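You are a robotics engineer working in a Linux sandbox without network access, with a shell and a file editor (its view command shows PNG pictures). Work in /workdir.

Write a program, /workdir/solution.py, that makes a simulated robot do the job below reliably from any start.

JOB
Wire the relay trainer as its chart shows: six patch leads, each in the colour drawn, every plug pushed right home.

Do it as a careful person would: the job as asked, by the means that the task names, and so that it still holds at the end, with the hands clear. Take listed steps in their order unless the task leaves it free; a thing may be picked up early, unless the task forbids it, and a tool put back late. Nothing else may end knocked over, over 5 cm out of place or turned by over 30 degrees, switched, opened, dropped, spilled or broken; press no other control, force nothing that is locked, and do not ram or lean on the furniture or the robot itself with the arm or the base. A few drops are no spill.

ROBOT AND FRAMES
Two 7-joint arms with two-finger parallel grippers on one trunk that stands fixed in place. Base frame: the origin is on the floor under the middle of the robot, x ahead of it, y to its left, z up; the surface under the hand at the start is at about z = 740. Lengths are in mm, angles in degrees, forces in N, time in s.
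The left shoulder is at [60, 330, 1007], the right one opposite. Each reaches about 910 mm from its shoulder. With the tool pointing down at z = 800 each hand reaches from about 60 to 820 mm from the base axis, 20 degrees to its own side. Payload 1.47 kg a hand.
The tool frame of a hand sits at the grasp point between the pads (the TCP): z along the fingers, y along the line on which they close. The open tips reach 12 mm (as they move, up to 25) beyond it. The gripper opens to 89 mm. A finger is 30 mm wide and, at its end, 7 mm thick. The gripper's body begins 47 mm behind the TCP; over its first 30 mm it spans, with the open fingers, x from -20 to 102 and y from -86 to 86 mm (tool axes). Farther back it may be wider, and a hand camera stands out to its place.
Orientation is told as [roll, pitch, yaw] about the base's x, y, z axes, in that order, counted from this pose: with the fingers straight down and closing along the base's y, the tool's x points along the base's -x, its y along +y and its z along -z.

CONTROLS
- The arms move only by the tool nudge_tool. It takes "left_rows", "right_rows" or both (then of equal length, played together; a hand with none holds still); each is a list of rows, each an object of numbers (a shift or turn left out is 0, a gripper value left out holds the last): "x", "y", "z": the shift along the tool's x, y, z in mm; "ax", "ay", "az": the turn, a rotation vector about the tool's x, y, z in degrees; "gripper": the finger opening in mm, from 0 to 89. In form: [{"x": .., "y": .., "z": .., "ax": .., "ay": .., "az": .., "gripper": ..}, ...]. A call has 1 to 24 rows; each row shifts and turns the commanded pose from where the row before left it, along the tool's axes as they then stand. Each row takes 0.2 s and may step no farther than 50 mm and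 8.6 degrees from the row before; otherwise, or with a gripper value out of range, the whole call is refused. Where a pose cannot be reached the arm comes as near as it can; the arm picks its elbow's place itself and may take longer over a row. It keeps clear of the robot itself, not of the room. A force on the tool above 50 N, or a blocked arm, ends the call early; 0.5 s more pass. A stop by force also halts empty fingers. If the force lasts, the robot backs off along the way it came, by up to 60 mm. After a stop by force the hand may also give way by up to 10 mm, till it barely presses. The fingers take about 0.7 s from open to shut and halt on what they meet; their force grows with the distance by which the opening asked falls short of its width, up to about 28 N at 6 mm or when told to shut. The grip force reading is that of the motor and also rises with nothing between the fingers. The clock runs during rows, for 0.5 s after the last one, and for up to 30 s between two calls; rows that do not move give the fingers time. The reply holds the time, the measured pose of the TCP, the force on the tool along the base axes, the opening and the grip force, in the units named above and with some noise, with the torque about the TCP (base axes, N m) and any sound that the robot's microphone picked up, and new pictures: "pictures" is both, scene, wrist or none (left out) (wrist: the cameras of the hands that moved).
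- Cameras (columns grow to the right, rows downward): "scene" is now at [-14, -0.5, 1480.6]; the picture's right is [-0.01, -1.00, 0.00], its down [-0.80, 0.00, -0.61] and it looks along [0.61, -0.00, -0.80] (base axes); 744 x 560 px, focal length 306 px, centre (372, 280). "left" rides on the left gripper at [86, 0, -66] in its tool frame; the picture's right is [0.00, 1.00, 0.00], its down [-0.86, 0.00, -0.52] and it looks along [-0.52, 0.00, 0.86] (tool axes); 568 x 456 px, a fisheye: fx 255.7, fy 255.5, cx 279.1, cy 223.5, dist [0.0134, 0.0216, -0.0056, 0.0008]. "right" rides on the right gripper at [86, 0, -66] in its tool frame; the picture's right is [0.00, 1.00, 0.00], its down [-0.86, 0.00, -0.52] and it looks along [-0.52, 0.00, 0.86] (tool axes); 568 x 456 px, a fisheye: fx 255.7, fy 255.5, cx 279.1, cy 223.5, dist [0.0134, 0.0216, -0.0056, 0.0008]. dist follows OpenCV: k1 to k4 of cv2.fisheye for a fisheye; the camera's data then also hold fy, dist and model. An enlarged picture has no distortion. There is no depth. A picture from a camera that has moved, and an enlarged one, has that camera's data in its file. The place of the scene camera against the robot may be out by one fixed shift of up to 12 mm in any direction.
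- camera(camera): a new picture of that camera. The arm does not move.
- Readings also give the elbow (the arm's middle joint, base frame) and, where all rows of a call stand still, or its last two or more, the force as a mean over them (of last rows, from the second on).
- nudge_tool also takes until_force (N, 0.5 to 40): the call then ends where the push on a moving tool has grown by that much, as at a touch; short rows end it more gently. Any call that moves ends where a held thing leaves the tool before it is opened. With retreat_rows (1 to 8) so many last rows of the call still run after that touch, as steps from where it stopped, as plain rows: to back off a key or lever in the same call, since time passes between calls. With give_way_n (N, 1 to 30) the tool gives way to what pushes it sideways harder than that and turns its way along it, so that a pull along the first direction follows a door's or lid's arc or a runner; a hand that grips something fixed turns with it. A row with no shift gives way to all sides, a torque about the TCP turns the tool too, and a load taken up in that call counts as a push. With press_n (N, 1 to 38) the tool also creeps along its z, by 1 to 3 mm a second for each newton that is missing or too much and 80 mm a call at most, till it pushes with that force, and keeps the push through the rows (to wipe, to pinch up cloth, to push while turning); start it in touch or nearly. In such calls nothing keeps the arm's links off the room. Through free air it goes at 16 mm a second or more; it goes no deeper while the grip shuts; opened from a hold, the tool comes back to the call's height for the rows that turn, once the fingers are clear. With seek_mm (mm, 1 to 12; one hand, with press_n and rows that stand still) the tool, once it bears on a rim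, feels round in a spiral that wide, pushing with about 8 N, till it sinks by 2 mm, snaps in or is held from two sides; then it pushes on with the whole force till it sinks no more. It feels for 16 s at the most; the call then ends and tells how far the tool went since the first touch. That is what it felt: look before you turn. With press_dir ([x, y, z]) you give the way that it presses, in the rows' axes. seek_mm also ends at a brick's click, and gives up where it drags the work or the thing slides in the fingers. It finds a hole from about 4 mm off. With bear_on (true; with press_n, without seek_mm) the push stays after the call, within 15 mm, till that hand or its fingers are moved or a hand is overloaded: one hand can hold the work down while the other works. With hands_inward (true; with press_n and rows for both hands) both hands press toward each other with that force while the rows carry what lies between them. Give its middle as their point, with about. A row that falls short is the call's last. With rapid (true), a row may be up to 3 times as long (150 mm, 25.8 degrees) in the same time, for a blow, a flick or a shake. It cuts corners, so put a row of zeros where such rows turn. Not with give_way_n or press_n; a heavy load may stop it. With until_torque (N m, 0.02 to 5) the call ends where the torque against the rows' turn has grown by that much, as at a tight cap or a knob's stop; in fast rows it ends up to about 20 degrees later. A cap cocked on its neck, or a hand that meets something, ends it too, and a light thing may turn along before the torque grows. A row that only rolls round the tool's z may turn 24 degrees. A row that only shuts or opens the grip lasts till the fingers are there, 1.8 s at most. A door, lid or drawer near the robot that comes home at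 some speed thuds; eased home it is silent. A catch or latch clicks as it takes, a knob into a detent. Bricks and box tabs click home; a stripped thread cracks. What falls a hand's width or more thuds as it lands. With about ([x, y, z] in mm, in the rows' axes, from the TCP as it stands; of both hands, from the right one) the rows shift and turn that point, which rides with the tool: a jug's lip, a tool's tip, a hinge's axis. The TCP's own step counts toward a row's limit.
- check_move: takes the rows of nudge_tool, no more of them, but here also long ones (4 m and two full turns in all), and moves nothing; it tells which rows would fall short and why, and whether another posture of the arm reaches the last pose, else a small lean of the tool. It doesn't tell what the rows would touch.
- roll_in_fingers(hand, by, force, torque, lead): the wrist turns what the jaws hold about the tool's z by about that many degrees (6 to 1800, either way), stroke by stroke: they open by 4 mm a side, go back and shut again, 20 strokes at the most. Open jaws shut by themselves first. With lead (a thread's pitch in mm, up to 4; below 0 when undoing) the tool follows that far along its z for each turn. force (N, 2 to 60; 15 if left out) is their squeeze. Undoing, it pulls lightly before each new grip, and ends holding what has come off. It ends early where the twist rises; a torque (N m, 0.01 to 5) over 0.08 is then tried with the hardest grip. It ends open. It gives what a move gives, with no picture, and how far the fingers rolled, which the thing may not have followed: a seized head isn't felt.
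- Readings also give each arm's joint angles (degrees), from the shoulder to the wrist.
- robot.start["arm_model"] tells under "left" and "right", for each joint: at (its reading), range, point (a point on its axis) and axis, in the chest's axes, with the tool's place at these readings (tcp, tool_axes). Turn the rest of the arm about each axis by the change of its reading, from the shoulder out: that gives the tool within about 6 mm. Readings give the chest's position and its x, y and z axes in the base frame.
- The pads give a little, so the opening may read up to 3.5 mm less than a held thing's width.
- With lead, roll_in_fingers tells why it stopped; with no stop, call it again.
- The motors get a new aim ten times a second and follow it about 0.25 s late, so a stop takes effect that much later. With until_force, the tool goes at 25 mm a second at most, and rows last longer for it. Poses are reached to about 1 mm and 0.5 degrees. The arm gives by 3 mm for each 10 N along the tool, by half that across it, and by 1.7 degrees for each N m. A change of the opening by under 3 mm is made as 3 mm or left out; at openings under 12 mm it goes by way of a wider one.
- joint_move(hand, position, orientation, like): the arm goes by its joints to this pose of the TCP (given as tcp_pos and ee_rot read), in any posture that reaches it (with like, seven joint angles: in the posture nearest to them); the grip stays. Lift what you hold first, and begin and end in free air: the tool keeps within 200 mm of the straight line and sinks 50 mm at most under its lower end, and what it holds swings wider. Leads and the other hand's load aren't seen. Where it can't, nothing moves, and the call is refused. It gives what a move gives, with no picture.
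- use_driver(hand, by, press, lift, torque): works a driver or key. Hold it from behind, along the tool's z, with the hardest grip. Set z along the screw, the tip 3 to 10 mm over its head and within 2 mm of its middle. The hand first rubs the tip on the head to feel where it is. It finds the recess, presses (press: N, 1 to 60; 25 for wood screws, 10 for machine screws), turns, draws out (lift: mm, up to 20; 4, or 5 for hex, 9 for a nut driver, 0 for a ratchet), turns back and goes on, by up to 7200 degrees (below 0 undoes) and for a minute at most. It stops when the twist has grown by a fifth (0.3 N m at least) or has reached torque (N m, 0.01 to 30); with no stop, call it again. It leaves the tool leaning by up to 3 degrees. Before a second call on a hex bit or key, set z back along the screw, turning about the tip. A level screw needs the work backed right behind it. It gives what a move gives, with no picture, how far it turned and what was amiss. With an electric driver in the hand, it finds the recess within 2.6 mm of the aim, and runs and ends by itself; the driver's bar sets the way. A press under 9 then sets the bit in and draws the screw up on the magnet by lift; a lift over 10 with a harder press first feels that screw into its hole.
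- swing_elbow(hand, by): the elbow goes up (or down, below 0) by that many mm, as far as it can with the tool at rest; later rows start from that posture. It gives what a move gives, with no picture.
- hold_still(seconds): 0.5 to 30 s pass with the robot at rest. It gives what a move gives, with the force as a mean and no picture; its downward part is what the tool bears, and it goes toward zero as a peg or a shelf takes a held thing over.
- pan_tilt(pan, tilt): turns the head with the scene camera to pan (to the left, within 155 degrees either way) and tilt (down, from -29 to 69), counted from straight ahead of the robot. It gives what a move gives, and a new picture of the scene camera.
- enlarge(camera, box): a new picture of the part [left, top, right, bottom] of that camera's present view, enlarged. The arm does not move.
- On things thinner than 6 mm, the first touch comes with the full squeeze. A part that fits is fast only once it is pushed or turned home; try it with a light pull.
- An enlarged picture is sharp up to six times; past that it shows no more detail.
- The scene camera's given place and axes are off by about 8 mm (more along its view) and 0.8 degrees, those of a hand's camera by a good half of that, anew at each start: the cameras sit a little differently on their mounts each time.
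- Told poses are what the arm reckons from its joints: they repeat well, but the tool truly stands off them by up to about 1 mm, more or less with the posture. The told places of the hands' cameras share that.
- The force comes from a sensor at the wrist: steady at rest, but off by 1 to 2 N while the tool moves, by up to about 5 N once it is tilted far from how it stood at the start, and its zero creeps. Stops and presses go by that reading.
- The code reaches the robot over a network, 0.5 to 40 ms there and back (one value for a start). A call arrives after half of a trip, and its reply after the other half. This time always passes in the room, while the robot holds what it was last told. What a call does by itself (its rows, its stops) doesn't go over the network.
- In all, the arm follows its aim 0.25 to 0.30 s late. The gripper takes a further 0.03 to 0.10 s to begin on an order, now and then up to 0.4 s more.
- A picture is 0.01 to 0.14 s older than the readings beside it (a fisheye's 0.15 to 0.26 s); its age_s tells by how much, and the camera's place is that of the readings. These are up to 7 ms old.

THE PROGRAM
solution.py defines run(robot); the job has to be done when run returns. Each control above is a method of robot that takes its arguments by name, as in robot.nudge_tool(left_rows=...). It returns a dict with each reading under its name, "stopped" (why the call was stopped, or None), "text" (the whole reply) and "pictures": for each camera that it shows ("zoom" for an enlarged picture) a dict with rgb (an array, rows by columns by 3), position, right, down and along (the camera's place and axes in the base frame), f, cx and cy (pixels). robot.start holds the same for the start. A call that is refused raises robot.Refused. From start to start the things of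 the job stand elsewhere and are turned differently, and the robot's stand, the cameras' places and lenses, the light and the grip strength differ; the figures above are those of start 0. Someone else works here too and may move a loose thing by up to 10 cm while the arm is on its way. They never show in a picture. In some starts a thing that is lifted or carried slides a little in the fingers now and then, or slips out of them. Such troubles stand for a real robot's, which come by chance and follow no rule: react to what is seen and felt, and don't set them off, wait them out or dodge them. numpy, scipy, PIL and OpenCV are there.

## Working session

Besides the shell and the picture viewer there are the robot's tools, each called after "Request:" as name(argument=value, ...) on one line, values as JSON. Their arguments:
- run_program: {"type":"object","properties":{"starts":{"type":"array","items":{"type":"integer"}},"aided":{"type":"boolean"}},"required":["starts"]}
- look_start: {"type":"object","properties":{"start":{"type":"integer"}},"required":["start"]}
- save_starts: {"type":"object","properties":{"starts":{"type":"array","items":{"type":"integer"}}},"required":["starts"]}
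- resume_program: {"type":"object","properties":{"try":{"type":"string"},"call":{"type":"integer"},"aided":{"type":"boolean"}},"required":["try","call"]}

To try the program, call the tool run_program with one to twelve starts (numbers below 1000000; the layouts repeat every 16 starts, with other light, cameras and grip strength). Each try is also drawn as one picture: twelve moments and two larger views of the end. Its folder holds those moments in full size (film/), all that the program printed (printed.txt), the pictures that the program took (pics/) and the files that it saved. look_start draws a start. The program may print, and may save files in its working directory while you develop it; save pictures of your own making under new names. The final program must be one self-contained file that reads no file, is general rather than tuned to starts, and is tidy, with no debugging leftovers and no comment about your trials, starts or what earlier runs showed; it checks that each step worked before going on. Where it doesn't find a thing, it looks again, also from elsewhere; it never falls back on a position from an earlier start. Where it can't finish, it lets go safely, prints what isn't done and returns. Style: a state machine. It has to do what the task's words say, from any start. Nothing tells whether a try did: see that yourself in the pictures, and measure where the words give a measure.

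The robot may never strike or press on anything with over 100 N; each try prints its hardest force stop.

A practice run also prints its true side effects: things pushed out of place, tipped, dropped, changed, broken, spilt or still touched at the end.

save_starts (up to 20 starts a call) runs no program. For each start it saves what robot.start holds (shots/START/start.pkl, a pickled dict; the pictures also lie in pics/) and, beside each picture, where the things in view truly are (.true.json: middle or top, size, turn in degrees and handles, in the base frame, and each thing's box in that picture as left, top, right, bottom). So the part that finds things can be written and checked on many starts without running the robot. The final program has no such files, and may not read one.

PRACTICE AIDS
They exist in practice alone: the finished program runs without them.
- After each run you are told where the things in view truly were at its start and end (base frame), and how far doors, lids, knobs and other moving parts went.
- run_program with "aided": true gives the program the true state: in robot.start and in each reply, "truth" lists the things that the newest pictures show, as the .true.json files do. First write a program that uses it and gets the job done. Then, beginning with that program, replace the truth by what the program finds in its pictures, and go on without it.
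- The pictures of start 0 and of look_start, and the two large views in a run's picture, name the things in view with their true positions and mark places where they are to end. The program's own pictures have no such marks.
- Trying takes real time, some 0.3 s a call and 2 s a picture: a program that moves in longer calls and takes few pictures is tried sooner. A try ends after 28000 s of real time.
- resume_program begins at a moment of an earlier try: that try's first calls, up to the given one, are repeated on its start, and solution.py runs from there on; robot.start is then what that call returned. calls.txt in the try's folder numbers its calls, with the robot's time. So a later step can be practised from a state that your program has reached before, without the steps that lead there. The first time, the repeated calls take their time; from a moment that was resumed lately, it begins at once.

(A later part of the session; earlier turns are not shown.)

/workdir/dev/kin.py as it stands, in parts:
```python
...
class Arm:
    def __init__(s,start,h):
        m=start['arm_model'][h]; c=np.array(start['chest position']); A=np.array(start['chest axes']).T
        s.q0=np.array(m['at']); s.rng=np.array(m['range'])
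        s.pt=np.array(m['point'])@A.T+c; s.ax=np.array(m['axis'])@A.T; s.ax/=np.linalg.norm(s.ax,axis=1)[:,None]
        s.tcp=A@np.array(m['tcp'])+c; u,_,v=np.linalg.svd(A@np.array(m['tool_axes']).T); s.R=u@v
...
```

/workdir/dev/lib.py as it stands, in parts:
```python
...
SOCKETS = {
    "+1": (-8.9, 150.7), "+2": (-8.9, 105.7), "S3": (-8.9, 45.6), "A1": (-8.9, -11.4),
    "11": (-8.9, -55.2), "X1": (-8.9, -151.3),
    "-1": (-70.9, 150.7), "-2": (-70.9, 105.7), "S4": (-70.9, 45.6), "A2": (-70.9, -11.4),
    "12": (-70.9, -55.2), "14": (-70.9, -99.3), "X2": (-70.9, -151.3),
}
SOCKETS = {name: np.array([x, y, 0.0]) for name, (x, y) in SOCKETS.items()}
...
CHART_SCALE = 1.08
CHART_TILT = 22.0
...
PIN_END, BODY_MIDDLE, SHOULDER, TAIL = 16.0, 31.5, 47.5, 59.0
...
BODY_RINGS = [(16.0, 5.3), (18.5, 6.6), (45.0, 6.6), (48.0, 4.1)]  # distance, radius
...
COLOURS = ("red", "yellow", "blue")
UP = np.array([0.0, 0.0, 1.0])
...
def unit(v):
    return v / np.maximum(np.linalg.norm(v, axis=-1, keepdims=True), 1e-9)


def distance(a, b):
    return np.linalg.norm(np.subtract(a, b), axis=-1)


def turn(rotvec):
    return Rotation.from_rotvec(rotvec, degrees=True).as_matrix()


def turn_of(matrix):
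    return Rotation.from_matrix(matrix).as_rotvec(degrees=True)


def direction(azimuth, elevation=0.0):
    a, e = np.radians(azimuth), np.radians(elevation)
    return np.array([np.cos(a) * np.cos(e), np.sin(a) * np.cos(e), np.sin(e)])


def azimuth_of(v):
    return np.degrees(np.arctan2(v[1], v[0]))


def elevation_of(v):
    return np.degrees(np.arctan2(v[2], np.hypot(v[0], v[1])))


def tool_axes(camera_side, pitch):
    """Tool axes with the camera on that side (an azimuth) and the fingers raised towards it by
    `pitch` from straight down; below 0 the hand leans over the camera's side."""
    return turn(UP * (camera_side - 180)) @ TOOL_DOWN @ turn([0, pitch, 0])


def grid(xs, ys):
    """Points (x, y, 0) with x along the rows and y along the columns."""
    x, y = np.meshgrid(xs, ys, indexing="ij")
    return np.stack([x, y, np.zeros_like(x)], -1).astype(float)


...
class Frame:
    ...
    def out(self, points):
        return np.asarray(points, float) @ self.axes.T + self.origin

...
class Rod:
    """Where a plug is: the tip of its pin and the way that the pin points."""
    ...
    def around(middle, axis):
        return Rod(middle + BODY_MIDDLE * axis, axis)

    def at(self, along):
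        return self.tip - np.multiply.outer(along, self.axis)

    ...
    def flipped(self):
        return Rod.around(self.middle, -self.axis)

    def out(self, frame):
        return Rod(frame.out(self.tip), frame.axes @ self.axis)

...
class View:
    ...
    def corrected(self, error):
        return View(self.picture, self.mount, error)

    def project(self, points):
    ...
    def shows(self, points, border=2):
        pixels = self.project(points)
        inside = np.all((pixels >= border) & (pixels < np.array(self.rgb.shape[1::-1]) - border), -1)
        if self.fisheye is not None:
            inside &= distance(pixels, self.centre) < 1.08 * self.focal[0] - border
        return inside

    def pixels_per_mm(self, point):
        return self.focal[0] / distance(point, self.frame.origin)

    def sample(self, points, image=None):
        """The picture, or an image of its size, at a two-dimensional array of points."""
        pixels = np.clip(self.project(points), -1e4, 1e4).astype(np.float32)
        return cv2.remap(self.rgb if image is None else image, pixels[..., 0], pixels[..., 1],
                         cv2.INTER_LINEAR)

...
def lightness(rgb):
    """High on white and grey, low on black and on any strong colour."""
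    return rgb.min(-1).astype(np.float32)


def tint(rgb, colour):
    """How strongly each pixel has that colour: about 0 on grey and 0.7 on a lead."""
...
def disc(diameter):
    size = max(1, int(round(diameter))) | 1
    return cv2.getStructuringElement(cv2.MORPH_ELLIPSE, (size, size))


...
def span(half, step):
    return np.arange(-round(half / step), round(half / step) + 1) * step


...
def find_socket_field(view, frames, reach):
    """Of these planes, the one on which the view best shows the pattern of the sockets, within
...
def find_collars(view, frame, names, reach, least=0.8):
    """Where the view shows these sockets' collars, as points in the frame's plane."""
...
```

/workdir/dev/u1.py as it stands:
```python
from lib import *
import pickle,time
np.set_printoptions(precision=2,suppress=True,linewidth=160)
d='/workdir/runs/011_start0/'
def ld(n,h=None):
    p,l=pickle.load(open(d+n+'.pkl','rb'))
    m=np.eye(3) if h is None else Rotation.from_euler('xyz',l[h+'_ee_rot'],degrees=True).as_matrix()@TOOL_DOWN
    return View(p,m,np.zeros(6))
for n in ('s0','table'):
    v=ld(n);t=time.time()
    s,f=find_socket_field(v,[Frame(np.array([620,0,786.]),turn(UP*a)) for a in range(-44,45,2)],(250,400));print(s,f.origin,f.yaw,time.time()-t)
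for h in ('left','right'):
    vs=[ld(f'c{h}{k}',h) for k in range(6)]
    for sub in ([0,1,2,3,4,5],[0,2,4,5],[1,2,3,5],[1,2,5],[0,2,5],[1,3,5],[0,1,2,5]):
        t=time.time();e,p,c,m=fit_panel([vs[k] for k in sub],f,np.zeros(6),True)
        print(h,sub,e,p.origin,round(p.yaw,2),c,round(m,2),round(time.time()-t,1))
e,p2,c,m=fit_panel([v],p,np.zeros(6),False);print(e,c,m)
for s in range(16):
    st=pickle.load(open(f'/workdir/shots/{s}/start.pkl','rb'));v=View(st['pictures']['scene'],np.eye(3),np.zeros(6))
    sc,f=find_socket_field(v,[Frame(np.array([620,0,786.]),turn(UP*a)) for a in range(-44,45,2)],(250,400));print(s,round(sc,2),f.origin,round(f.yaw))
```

```bash
cd /workdir/dev/src
cat > 4_arm.py <<'E'

# ---------------------------------------------------------------- the arm and what is in its way

def box_points(xs, ys, zs, step):
    """Points on the faces of a box."""
    ticks = [np.linspace(a, b, max(2, int(np.ceil(abs(b - a) / step)) + 1)) for a, b in (xs, ys, zs)]
    points = np.stack(np.meshgrid(*ticks, indexing="ij"), -1)
    on_face = np.ones(points.shape[:3], bool)
    on_face[1:-1, 1:-1, 1:-1] = False
    return points[on_face]


def finger_points(opening):
    """The outline of both fingers in the tool's frame."""
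    half = opening / 2
    finger = np.concatenate([box_points((-15, 15), (half, half + 7), (15, 25), 7.5),
                             box_points((-15, 15), (half, half + 14), (-20, 14), 10)])
    return np.concatenate([finger, finger * [1, -1, 1]])


def hand_points(opening):
    """The outline of the gripper behind its fingers, with the camera, in the tool's frame."""
    half = opening / 2
    link = np.linspace([7, half + 14, -20], [7, half + 52, -45], 6)
    side = np.concatenate([box_points((-13, 13), (half, half + 18), (-47, -25), 11),
                           link, link * [-1, 1, 1]])
    return np.concatenate([side, side * [1, -1, 1],
                           box_points((-22, 31), (-52, 52), (-77, -47), 13),
                           box_points((-37, 37), (-50, 50), (-160, -77), 25),
                           box_points((-57, -33), (-17, 17), (-121, -83), 17),
                           box_points((70, 104), (-18, 18), (-107, -66), 12),
                           box_points((104, 116), (-18, 18), (-100, -80), 12),
                           box_points((-38, 38), (-38, 38), (-290, -160), 40)])


class Relief:
    """A height map of what the arm must keep off."""
    STEP = 2.0
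    CORNER = np.array([0.0, -900.0])

    def __init__(self, level):
        self.heights = np.full((650, 900), level, np.float32)

    def cells(self, points):
        cells = np.rint((points[..., :2] - self.CORNER) / self.STEP).astype(int)
        return np.clip(cells, 0, np.array(self.heights.shape) - 1)

    def add(self, points, top, margin):
        """Raise the map to `top` under the points' convex hull, widened by the margin."""
        angles = np.linspace(0, 360, 12, endpoint=False)
        rim = np.reshape(points, (-1, 1, 3)) + margin * np.array([direction(a) for a in angles])
        cells = self.cells(rim.reshape(-1, 3))
        low, high = cells.min(0), cells.max(0) + 1
        mask = np.zeros(high - low, np.uint8)
        cv2.fillConvexPoly(mask, cv2.convexHull((cells - low)[:, ::-1].astype(np.int32)), 1)
        part = self.heights[low[0]:high[0], low[1]:high[1]]
        part[mask > 0] = np.maximum(part[mask > 0], top)

    def gap(self, points):
        """How high each point is above the map."""
        cells = self.cells(points)
        return points[..., 2] - self.heights[cells[..., 0], cells[..., 1]]


def carried_along(positions, axes, points):
    """Points of the tool's frame at many poses of the tool."""
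    return positions[:, None] + points @ np.swapaxes(axes, 1, 2)


class Arm:
    """The kinematics of one arm, for many sets of joint angles at once."""
    LINK_RADIUS = 52.0

    def __init__(self, start, side):
        model = start["arm_model"][side]
        chest = Frame(np.array(start["chest position"]), np.array(start["chest axes"]).T)
        self.zero, self.limits = np.array(model["at"]), np.array(model["range"]).T
        self.pivots = chest.out(model["point"])
        self.hinges = unit(np.array(model["axis"]) @ chest.axes.T)
        u, _, vt = np.linalg.svd(chest.axes @ np.array(model["tool_axes"]).T)
        self.tool = Frame(chest.out(model["tcp"]), u @ vt)
        self.sign = 1 if side == "left" else -1

    def forward(self, joints):
        """The tool's positions and axes, and the joints' pivots and hinges."""
        joints = np.atleast_2d(joints)
        axes, shift = np.tile(np.eye(3), (len(joints), 1, 1)), np.zeros((len(joints), 3))
        pivots, hinges = [], []
        for pivot, hinge, angles in zip(self.pivots, self.hinges, (joints - self.zero).T):
            pivots.append(axes @ pivot + shift)
            hinges.append(axes @ hinge)
            axes = axes @ turn(angles[:, None] * hinge)
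            shift = pivots[-1] - axes @ pivot
        return (axes @ self.tool.origin + shift, axes @ self.tool.axes,
                np.stack(pivots, 1), np.stack(hinges, 1))

    def pose(self, joints):
        positions, axes, _, _ = self.forward(joints)
        return Frame(positions[0], axes[0])

    def solve(self, positions, axes, seeds, rounds=36):
        """Joint angles for these poses, each from its seed, and whether each pose is reached."""
        joints = np.array(np.atleast_2d(seeds), float)
        low, high = self.limits[0] + 6, self.limits[1] - 6
        low[3] = 36  # short of the stretched elbow
        for count in range(rounds):
            now, now_axes, pivots, hinges = self.forward(joints)
            miss = np.c_[(positions - now) / 250, np.radians(turn_of(axes @ np.swapaxes(now_axes, 1, 2)))]
            columns = np.concatenate([np.cross(hinges, now[:, None] - pivots) / 250, hinges], -1)
            jacobian = np.swapaxes(columns, 1, 2)
            wish = 0.01 * (np.maximum(low + 12 - joints, 0) - np.maximum(joints - high + 12, 0))
            wish[:, 2] -= 0.002 * joints[:, 2]
            wish *= count < rounds - 10
            push = np.linalg.solve(jacobian @ columns + 2e-3 * np.eye(6),
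                                   miss[..., None] - jacobian @ wish[..., None])
            step = (columns @ push)[..., 0] + wish
            step *= np.minimum(1, 0.4 / (np.abs(step).max(1, keepdims=True) + 1e-9))
            joints = np.clip(joints + np.degrees(step), low, high)
        return joints, np.linalg.norm(miss, axis=1) < 1e-3

    def postures(self, poses, present):
        """Joint angles that reach these poses, from several seeds, and the index of each one's pose."""
        wrists = [(60, -130), (60, 0), (60, 130), (-50, 0)]
        index = np.repeat(np.arange(len(poses)), len(wrists) + 1)
        seeds = []
        for pose in poses:
            bearing = -self.sign * azimuth_of(pose.origin - self.pivots[0])
            seeds += [present] + [[bearing, 25, 0, 115, 0, bend, spin] for bend, spin in wrists]
        joints, reached = self.solve(np.array([pose.origin for pose in poses])[index],
                                     np.array([pose.axes for pose in poses])[index], seeds)
        return joints[reached], index[reached]

    def strain(self, joints):
        """A cost that grows near the joints' limits, the stretched elbow and a wound-up wrist."""
        room = np.minimum(joints - self.limits[0], self.limits[1] - joints)
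        return (np.maximum(18 - room, 0).sum(1) / 6 + np.maximum(65 - joints[:, 3], 0) / 10
                + np.abs(joints[:, [2, 4, 6]]) @ [1 / 60, 1 / 90, 1 / 180])

    def link_gap(self, joints, relief):
        """How far the forearm and the wrist stay above the map."""
        pivots = self.forward(joints)[2]
        spine = np.concatenate([np.linspace(pivots[:, 3], pivots[:, 4], 7, axis=1), pivots[:, 6:]], 1)
        skin = [-UP] + [direction(a, -35) for a in range(0, 360, 60)]
        return relief.gap(spine[:, :, None] + self.LINK_RADIUS * np.array(skin)).min((1, 2))

    def route(self, start, goal, allowed, stray, depth=2):
        """Postures to pass by straight moves of the joints, up to the goal, or None. `allowed`
        judges postures; `stray` is how far the tool may leave the straight line."""
        count = int(np.clip(np.abs(goal - start).max() / 3, 8, 40))
        way = np.linspace(start, goal, count)
        positions = self.forward(way)[0]
        line = np.linspace(positions[0], positions[-1], count)
        sinks = positions[:, 2].min() < line[:, 2].min() - 35
        if not sinks and distance(positions, line).max() < stray and allowed(way[1:-1]).all():
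            return [goal]
        if depth == 0:
            return None
        halfway = (start + goal) / 2
        vias = line.mean(0) + np.array([[0, 0, 0], [0, 0, 25], [0, 0, 55], [-60, 0, 30], [0, 0, 100],
                                        [-80, 0, 80], [0, 0, 170]])
        joints, reached = self.solve(vias, self.pose(halfway).axes, [halfway] * len(vias), rounds=20)
        for via in joints[reached & allowed(joints)]:
            first = self.route(start, via, allowed, stray, depth - 1)
            second = first and self.route(via, goal, allowed, stray, depth - 1)
            if second:
                return first + second
        return None


def trip(start, goals):
    """A cost for the way from one posture to others."""
    return np.abs(goals - start).max(-1) / 120

E
cat > 2_plugs.py <<'E'

# ---------------------------------------------------------------- loose plugs

OUTWARDS = np.array([direction(a)[:2] for a in range(0, 360, 15)])


def tail_evidence(view, colour, rod):
    """Above 0 where the view shows the white sleeve and the cord at the rod's tail, not its tip."""
    def evidence(rod):
        across = unit(np.cross(rod.axis, rod.middle - view.frame.origin))
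        sleeve = rod.at(np.arange(51.0, 57))[:, None] + np.outer(span(2, 1), across)
        cord = rod.at(np.arange(64.0, 71))[:, None] + np.outer(span(4, 1), across)
        return (lightness(view.sample(sleeve)).mean() / 255
                + tint(view.sample(cord), colour).max(1).mean())
    return evidence(rod) - evidence(rod.flipped())


def spot_plugs(view, colour, points, usable):
    """Rough places of the plugs of a colour, from the picture laid onto a grid of points 1 mm apart."""
    flat = view.sample(points, tint(view.rgb, colour)) * usable
    thick = cv2.morphologyEx(cv2.morphologyEx(flat, cv2.MORPH_CLOSE, disc(3)), cv2.MORPH_OPEN, disc(9))
    count, labels = cv2.connectedComponents((thick > 0.25).astype(np.uint8))
    rods = []
    for label in range(1, count):
        blob = labels == label
        blob &= thick > 0.55 * thick[blob].max()
        if 170 < blob.sum() < 1500:
            cloud = points[blob]
            axis = np.linalg.svd(cloud[:, :2] - cloud[:, :2].mean(0), full_matrices=False)[2][0]
            rod = Rod.around(np.median(cloud, axis=0), np.r_[axis, 0])
            rods.append(rod if tail_evidence(view, colour, rod) > 0 else rod.flipped())
    return rods


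def body_outline(view, colour, rod):
    """How far the picture's plug body near the rod extends in each direction, in pixels, or None."""
    scale = view.pixels_per_mm(rod.middle)
    middle = view.project(rod.middle)
    if not view.shows(rod.middle, border=12 * scale):
        return None
    magnify = 4 / scale  # the cut-out has four pixels to the millimetre
    shift = np.c_[magnify * np.eye(2), 140 - magnify * middle]
    strength = cv2.warpAffine(tint(view.rgb, colour), shift, (281, 281), flags=cv2.INTER_LINEAR)
    strength = cv2.GaussianBlur(strength, (0, 0), 1.0)
    level = np.percentile(strength[116:165, 116:165], 85)
    if level < 0.25:
        return None
    mask = cv2.morphologyEx((strength > 0.52 * level).astype(np.uint8), cv2.MORPH_CLOSE, disc(15))
    count, labels, _, centres = cv2.connectedComponentsWithStats(
        cv2.morphologyEx(mask, cv2.MORPH_OPEN, disc(25)))
    if count < 2:
        return None
    body = (labels == 1 + np.argmin(distance(centres[1:], [140, 140]))).astype(np.uint8)
    pixels = np.argwhere(cv2.dilate(body, disc(7)) & mask)[:, ::-1]
    return (((pixels - 140) / magnify + middle) @ OUTWARDS.T).max(0)


def fit_plug(sightings, guess, trust_height):
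    """The rod whose body best fits the outlines, given with their views, and the misfit in mm."""
    def unpack(x):
        return Rod.around(x[:3], direction(x[3], x[4]))

    def misfits(x):
        rings = unpack(x).rings(BODY_RINGS)
        return np.concatenate([
            ((view.project(rings) @ OUTWARDS.T).max(0) - outline) / view.pixels_per_mm(x[:3]) + x[5]
            for view, outline in sightings])

    start = np.r_[guess.middle, azimuth_of(guess.axis), elevation_of(guess.axis), 0]
    weights = np.array([0, 0, 10, 0, 3, 3] if trust_height else [0, 0, 0.01, 0, 0.02, 3])
    fit = least_squares(lambda x: np.r_[misfits(x), (x - start) * weights], start,
                        loss="soft_l1", f_scale=0.5, x_scale=[1, 1, 1, 4, 4, 1], max_nfev=40)
    return unpack(fit.x), np.sqrt(np.mean(misfits(fit.x) ** 2))


def cord_distances(view, points, usable, colour, rods):
    """For each pair of rods, a cost of getting from tail to tail that is low along a cord."""
    flat = (view.sample(points, tint(view.rgb, colour)) * usable)
    flat = cv2.dilate(flat, disc(3))[::3, ::3]
    places = points[::3, ::3].reshape(-1, 3)
    toll = np.interp(flat, [0.08, 0.25], [30, 1]).ravel()
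    index = np.arange(toll.size).reshape(flat.shape)
    a = np.concatenate([index[1:].ravel(), index[:, 1:].ravel()])
    b = np.concatenate([index[:-1].ravel(), index[:, :-1].ravel()])
    graph = coo_matrix((toll[a] + toll[b], (a, b)), shape=(toll.size,) * 2)
    tails = [np.argmin(distance(places, rod.at(TAIL + 4))) for rod in rods]
    for rod in rods:
        body = distance(places, rod.at(25.0)) < 22
        graph.data[body[a] | body[b]] = 60
    return dijkstra(graph.tocsr(), directed=False, indices=tails)[:, tails]

E
cat > 3_chart.py <<'E'

# ---------------------------------------------------------------- the chart

def chart_planes():
    """Planes in which the chart's face may stand, scaled so that its symbols match the sockets."""
    for x, yaw in itertools.product(range(720, 1100, 20), range(-24, 25, 6)):
        axes = turn(UP * yaw) @ turn([0, CHART_TILT - 90, 0])
        yield Frame(np.array([x, -40.0, 980.0]), axes * CHART_SCALE)


def flatten_chart(view, plane, step):
    """The chart's socket field as a straight picture with its grid, and the symbols' pixels."""
    symbols = find_collars(view, plane, SOCKETS, reach=10, least=0.5)
    if len(symbols) < 10:
        return None
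    pixels = view.project(np.array(list(symbols.values())))
    places = np.array([SOCKETS[name][:2] for name in symbols])
    mapping, _ = cv2.findHomography(places, pixels, cv2.RANSAC, 2.5 * view.pixels_per_mm(plane.origin))
    if mapping is None:
        return None
    points = grid(span(70, step) - 50, span(185, step))
    pixels = cv2.perspectiveTransform(points[..., :2], mapping).astype(np.float32)
    return cv2.remap(view.rgb, pixels[..., 0], pixels[..., 1], cv2.INTER_LINEAR), points


def trace_lines(picture, points, colour):
    """For each pair of symbols, the cost of a way between them along lines of that colour.
    Bends cost extra, so that the cheapest ways run straight on where two lines cross."""
    strength = cv2.morphologyEx(tint(picture, colour), cv2.MORPH_TOPHAT, disc(9))
    from_symbol = {name: distance(points, place) for name, place in SOCKETS.items()}
    off_symbols = np.min(list(from_symbol.values()), axis=0) > 13
    strength = strength / max(np.percentile(strength[off_symbols], 99.3), 0.1)
    toll = np.where(off_symbols, np.interp(strength, [0.25, 0.6], [40, 1]), 200).ravel()
    index = np.arange(toll.size).reshape(off_symbols.shape)
    steps = [(1, 0), (1, 1), (0, 1), (-1, 1), (-1, 0), (-1, -1), (0, -1), (1, -1)]
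    here = index[1:-1, 1:-1].ravel()
    edges = []
    for way, step in enumerate(steps):
        there = here + step[0] * index.shape[1] + step[1]
        for bend in (-1, 0, 1):
            edges.append((here * 8 + (way + bend) % 8, there * 8 + way,
                          toll[there] * np.hypot(*step) + 15 * abs(bend)))
    a, b, cost = (np.concatenate(column) for column in zip(*edges))
    graph = coo_matrix((cost, (a, b)), shape=(toll.size * 8,) * 2).tocsr()
    rims = {name: (index[(gap > 13) & (gap < 14.5)][:, None] * 8 + np.arange(8)).ravel()
            for name, gap in from_symbol.items()}
    ways = {}
    for count, start in enumerate(SOCKETS):
        costs, before, _ = dijkstra(graph, indices=rims[start], min_only=True, limit=900,
                                    return_predecessors=True)
        for end in list(SOCKETS)[count + 1:]:
            state = rims[end][np.argmin(costs[rims[end]])]
            total, blank = costs[state], 0
            while np.isfinite(total) and before[state] >= 0:
                blank += toll[state // 8] > 30
                state = before[state]
            if np.isfinite(total) and blank <= 10:
                ways[start, end] = total
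    return ways


def read_wiring(picture, points, leads_of):
    """The chart's connections as (colour, socket, socket), or None where they are not clear."""
    choices = []
    for colour in COLOURS:
        ways = trace_lines(picture, points, colour)
        choices.append([(sum(ways[pair] for pair in pairs), [(colour, *pair) for pair in pairs])
                        for pairs in itertools.combinations(ways, leads_of[colour])])
    best, wiring = np.inf, None
    for parts in itertools.product(*choices):
        links = [link for _, some in parts for link in some]
        cost = sum(cost for cost, _ in parts)
        if cost < best and len({name for link in links for name in link[1:]}) == 2 * len(links):
            best, wiring = cost, links
    return wiring

E
cd ..; cat src/[0-9]_*.py > lib.py
cat > u2.py <<'E'
exec(open('u1.py').read().split("for n in ('s0'")[0])
v=ld('s0');t=time.time()
s,f=find_socket_field(v,list(chart_planes()),(90,260));print(s,f.origin,f.yaw,time.time()-t)
z=ld('chart')
t=time.time()
s,f=find_socket_field(z,[Frame(f.origin+[dx,0,0],turn(UP*a)@f.axes) for dx in (-20,-10,0,10,20) for a in (-6,-3,0,3,6)],(30,30));print(s,f.origin,f.yaw,time.time()-t)
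pic,pts=flatten_chart(z,f,1.0)
for c in COLOURS: print(c,trace_lines(pic,pts,c))
t=time.time();print(read_wiring(pic,pts,dict.fromkeys(COLOURS,2)),time.time()-t)
ims=[pic[::-1,::-1,::-1]]+[np.dstack([(cv2.morphologyEx(tint(pic,c), cv2.MORPH_TOPHAT, disc(9))[::-1,::-1]*300).clip(0,255).astype(np.uint8)]*3) for c in COLOURS]
cv2.imwrite('../v/m.png',cv2.resize(np.vstack([np.hstack(ims[:2]),np.hstack(ims[2:])]),None,fx=2,fy=2))
v=ld('table').corrected(np.array([3.06,4.08,-7.55,0.52,0.24,-0.09]))
pts=grid(np.arange(300,950),np.arange(-700,600))+[0,0,746.6]
for c in COLOURS:
    t=time.time()
    rods=spot_plugs(v,c,pts,v.shows(pts))
    for r in rods:
        o=body_outline(v,c,r)
        if o is None: print(c,r.middle,'none');continue
        r2,m=fit_plug([(v,o)],r,True)
        print(c,r.middle,round(azimuth_of(r.axis)),r2.at(29.5),round(azimuth_of(r2.axis)),round(m,2),round(tail_evidence(v,c,r2),2))
    print(time.time()-t)
E
python3 u2.py
```

```text
0.9031152129173279 [ 917.72   69.26 1023.87] 0.0 0.8547444343566895
0.7790822982788086 [ 925.49   68.92 1018.35] 0.0 0.06027650833129883
red {('+1', '+2'): np.float64(241.72792206135784), ('+1', 'S3'): np.float64(123.7989898732233), ('+2', 'S3'): np.float64(216.31370849898485), ('+2', '11'): np.float64(544.8047556178957), ('A1', '11'): np.float64(637.552364833541)}
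yellow {('A1', 'S4'): np.float64(56.56854249492377), ('X1', '14'): np.float64(83.49747468305826)}
blue {('-1', '-2'): np.float64(304.345561342169), ('-1', 'A2'): np.float64(460.86842607909296), ('-1', 'X2'): np.float64(631.4166291540346), ('-2', 'A2'): np.float64(345.3650660657708), ('-2', 'X2'): np.float64(459.2132034355965), ('A2', 'X2'): np.float64(602.6587963597619)}
[('red', '+1', 'S3'), ('red', '+2', '11'), ('yellow', 'A1', 'S4'), ('yellow', 'X1', '14'), ('blue', '-1', '-2'), ('blue', 'A2', 'X2')] 0.5516514778137207
red [434.  165.  746.6] -72 [434.84 163.31 746.6 ] -74 0.37 0.78
red [480.  179.  746.6] -73 [480.67 177.46 746.6 ] -73 0.41 0.82
red [ 638.  -262.   746.6] 83 [ 638.56 -259.55  746.6 ] 80 0.3 0.59
red [661.  139.  746.6] -86 [661.53 137.17 746.6 ] -78 2.21 0.08
red [660.  187.  746.6] -67 [661.35 184.77 746.6 ] -64 2.37 0.01
red [ 685.  -270.   746.6] 84 [ 685.47 -268.15  746.6 ] 80 0.34 0.57
red [945.  295.  746.6] -92 [946.94 293.42 746.6 ] -94 0.92 0.11
0.25870776176452637
yellow [598.  267.  746.6] -97 [598.48 265.02 746.6 ] -93 0.49 0.62
yellow [647.  265.  746.6] -99 [646.43 262.44 746.6 ] -94 0.56 0.57
yellow [ 809.  -182.   746.6] 60 [ 809.53 -179.61  746.6 ] 65 0.62 0.59
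yellow [ 854.  -199.   746.6] 65 [ 854.43 -196.61  746.6 ] 70 0.51 0.49
yellow [944.  142.  746.6] 88 [945.5  144.28 746.6 ] 90 0.59 0.01
0.21708393096923828
blue [ 467.  -209.   746.6] 80 [ 467.65 -205.92  746.6 ] 79 0.29 0.62
blue [ 514.  -217.   746.6] 81 [ 514.7  -214.85  746.6 ] 80 0.28 0.64
blue [595.  185.  746.6] -57 [595.7  183.31 746.6 ] -64 2.39 -0.01
blue [596.  138.  746.6] 165 [594.95 139.16 746.6 ] 114 2.38 -0.01
blue [723.  286.  746.6] -100 [722.37 282.86 746.6 ] -94 0.5 0.75
blue [770.  282.  746.6] -99 [770.03 279.53 746.6 ] -93 0.4 0.63
blue [943.  -11.  746.6] -91 [943.98 -13.63 746.6 ] -88 0.78 0.01
0.2593231201171875
```

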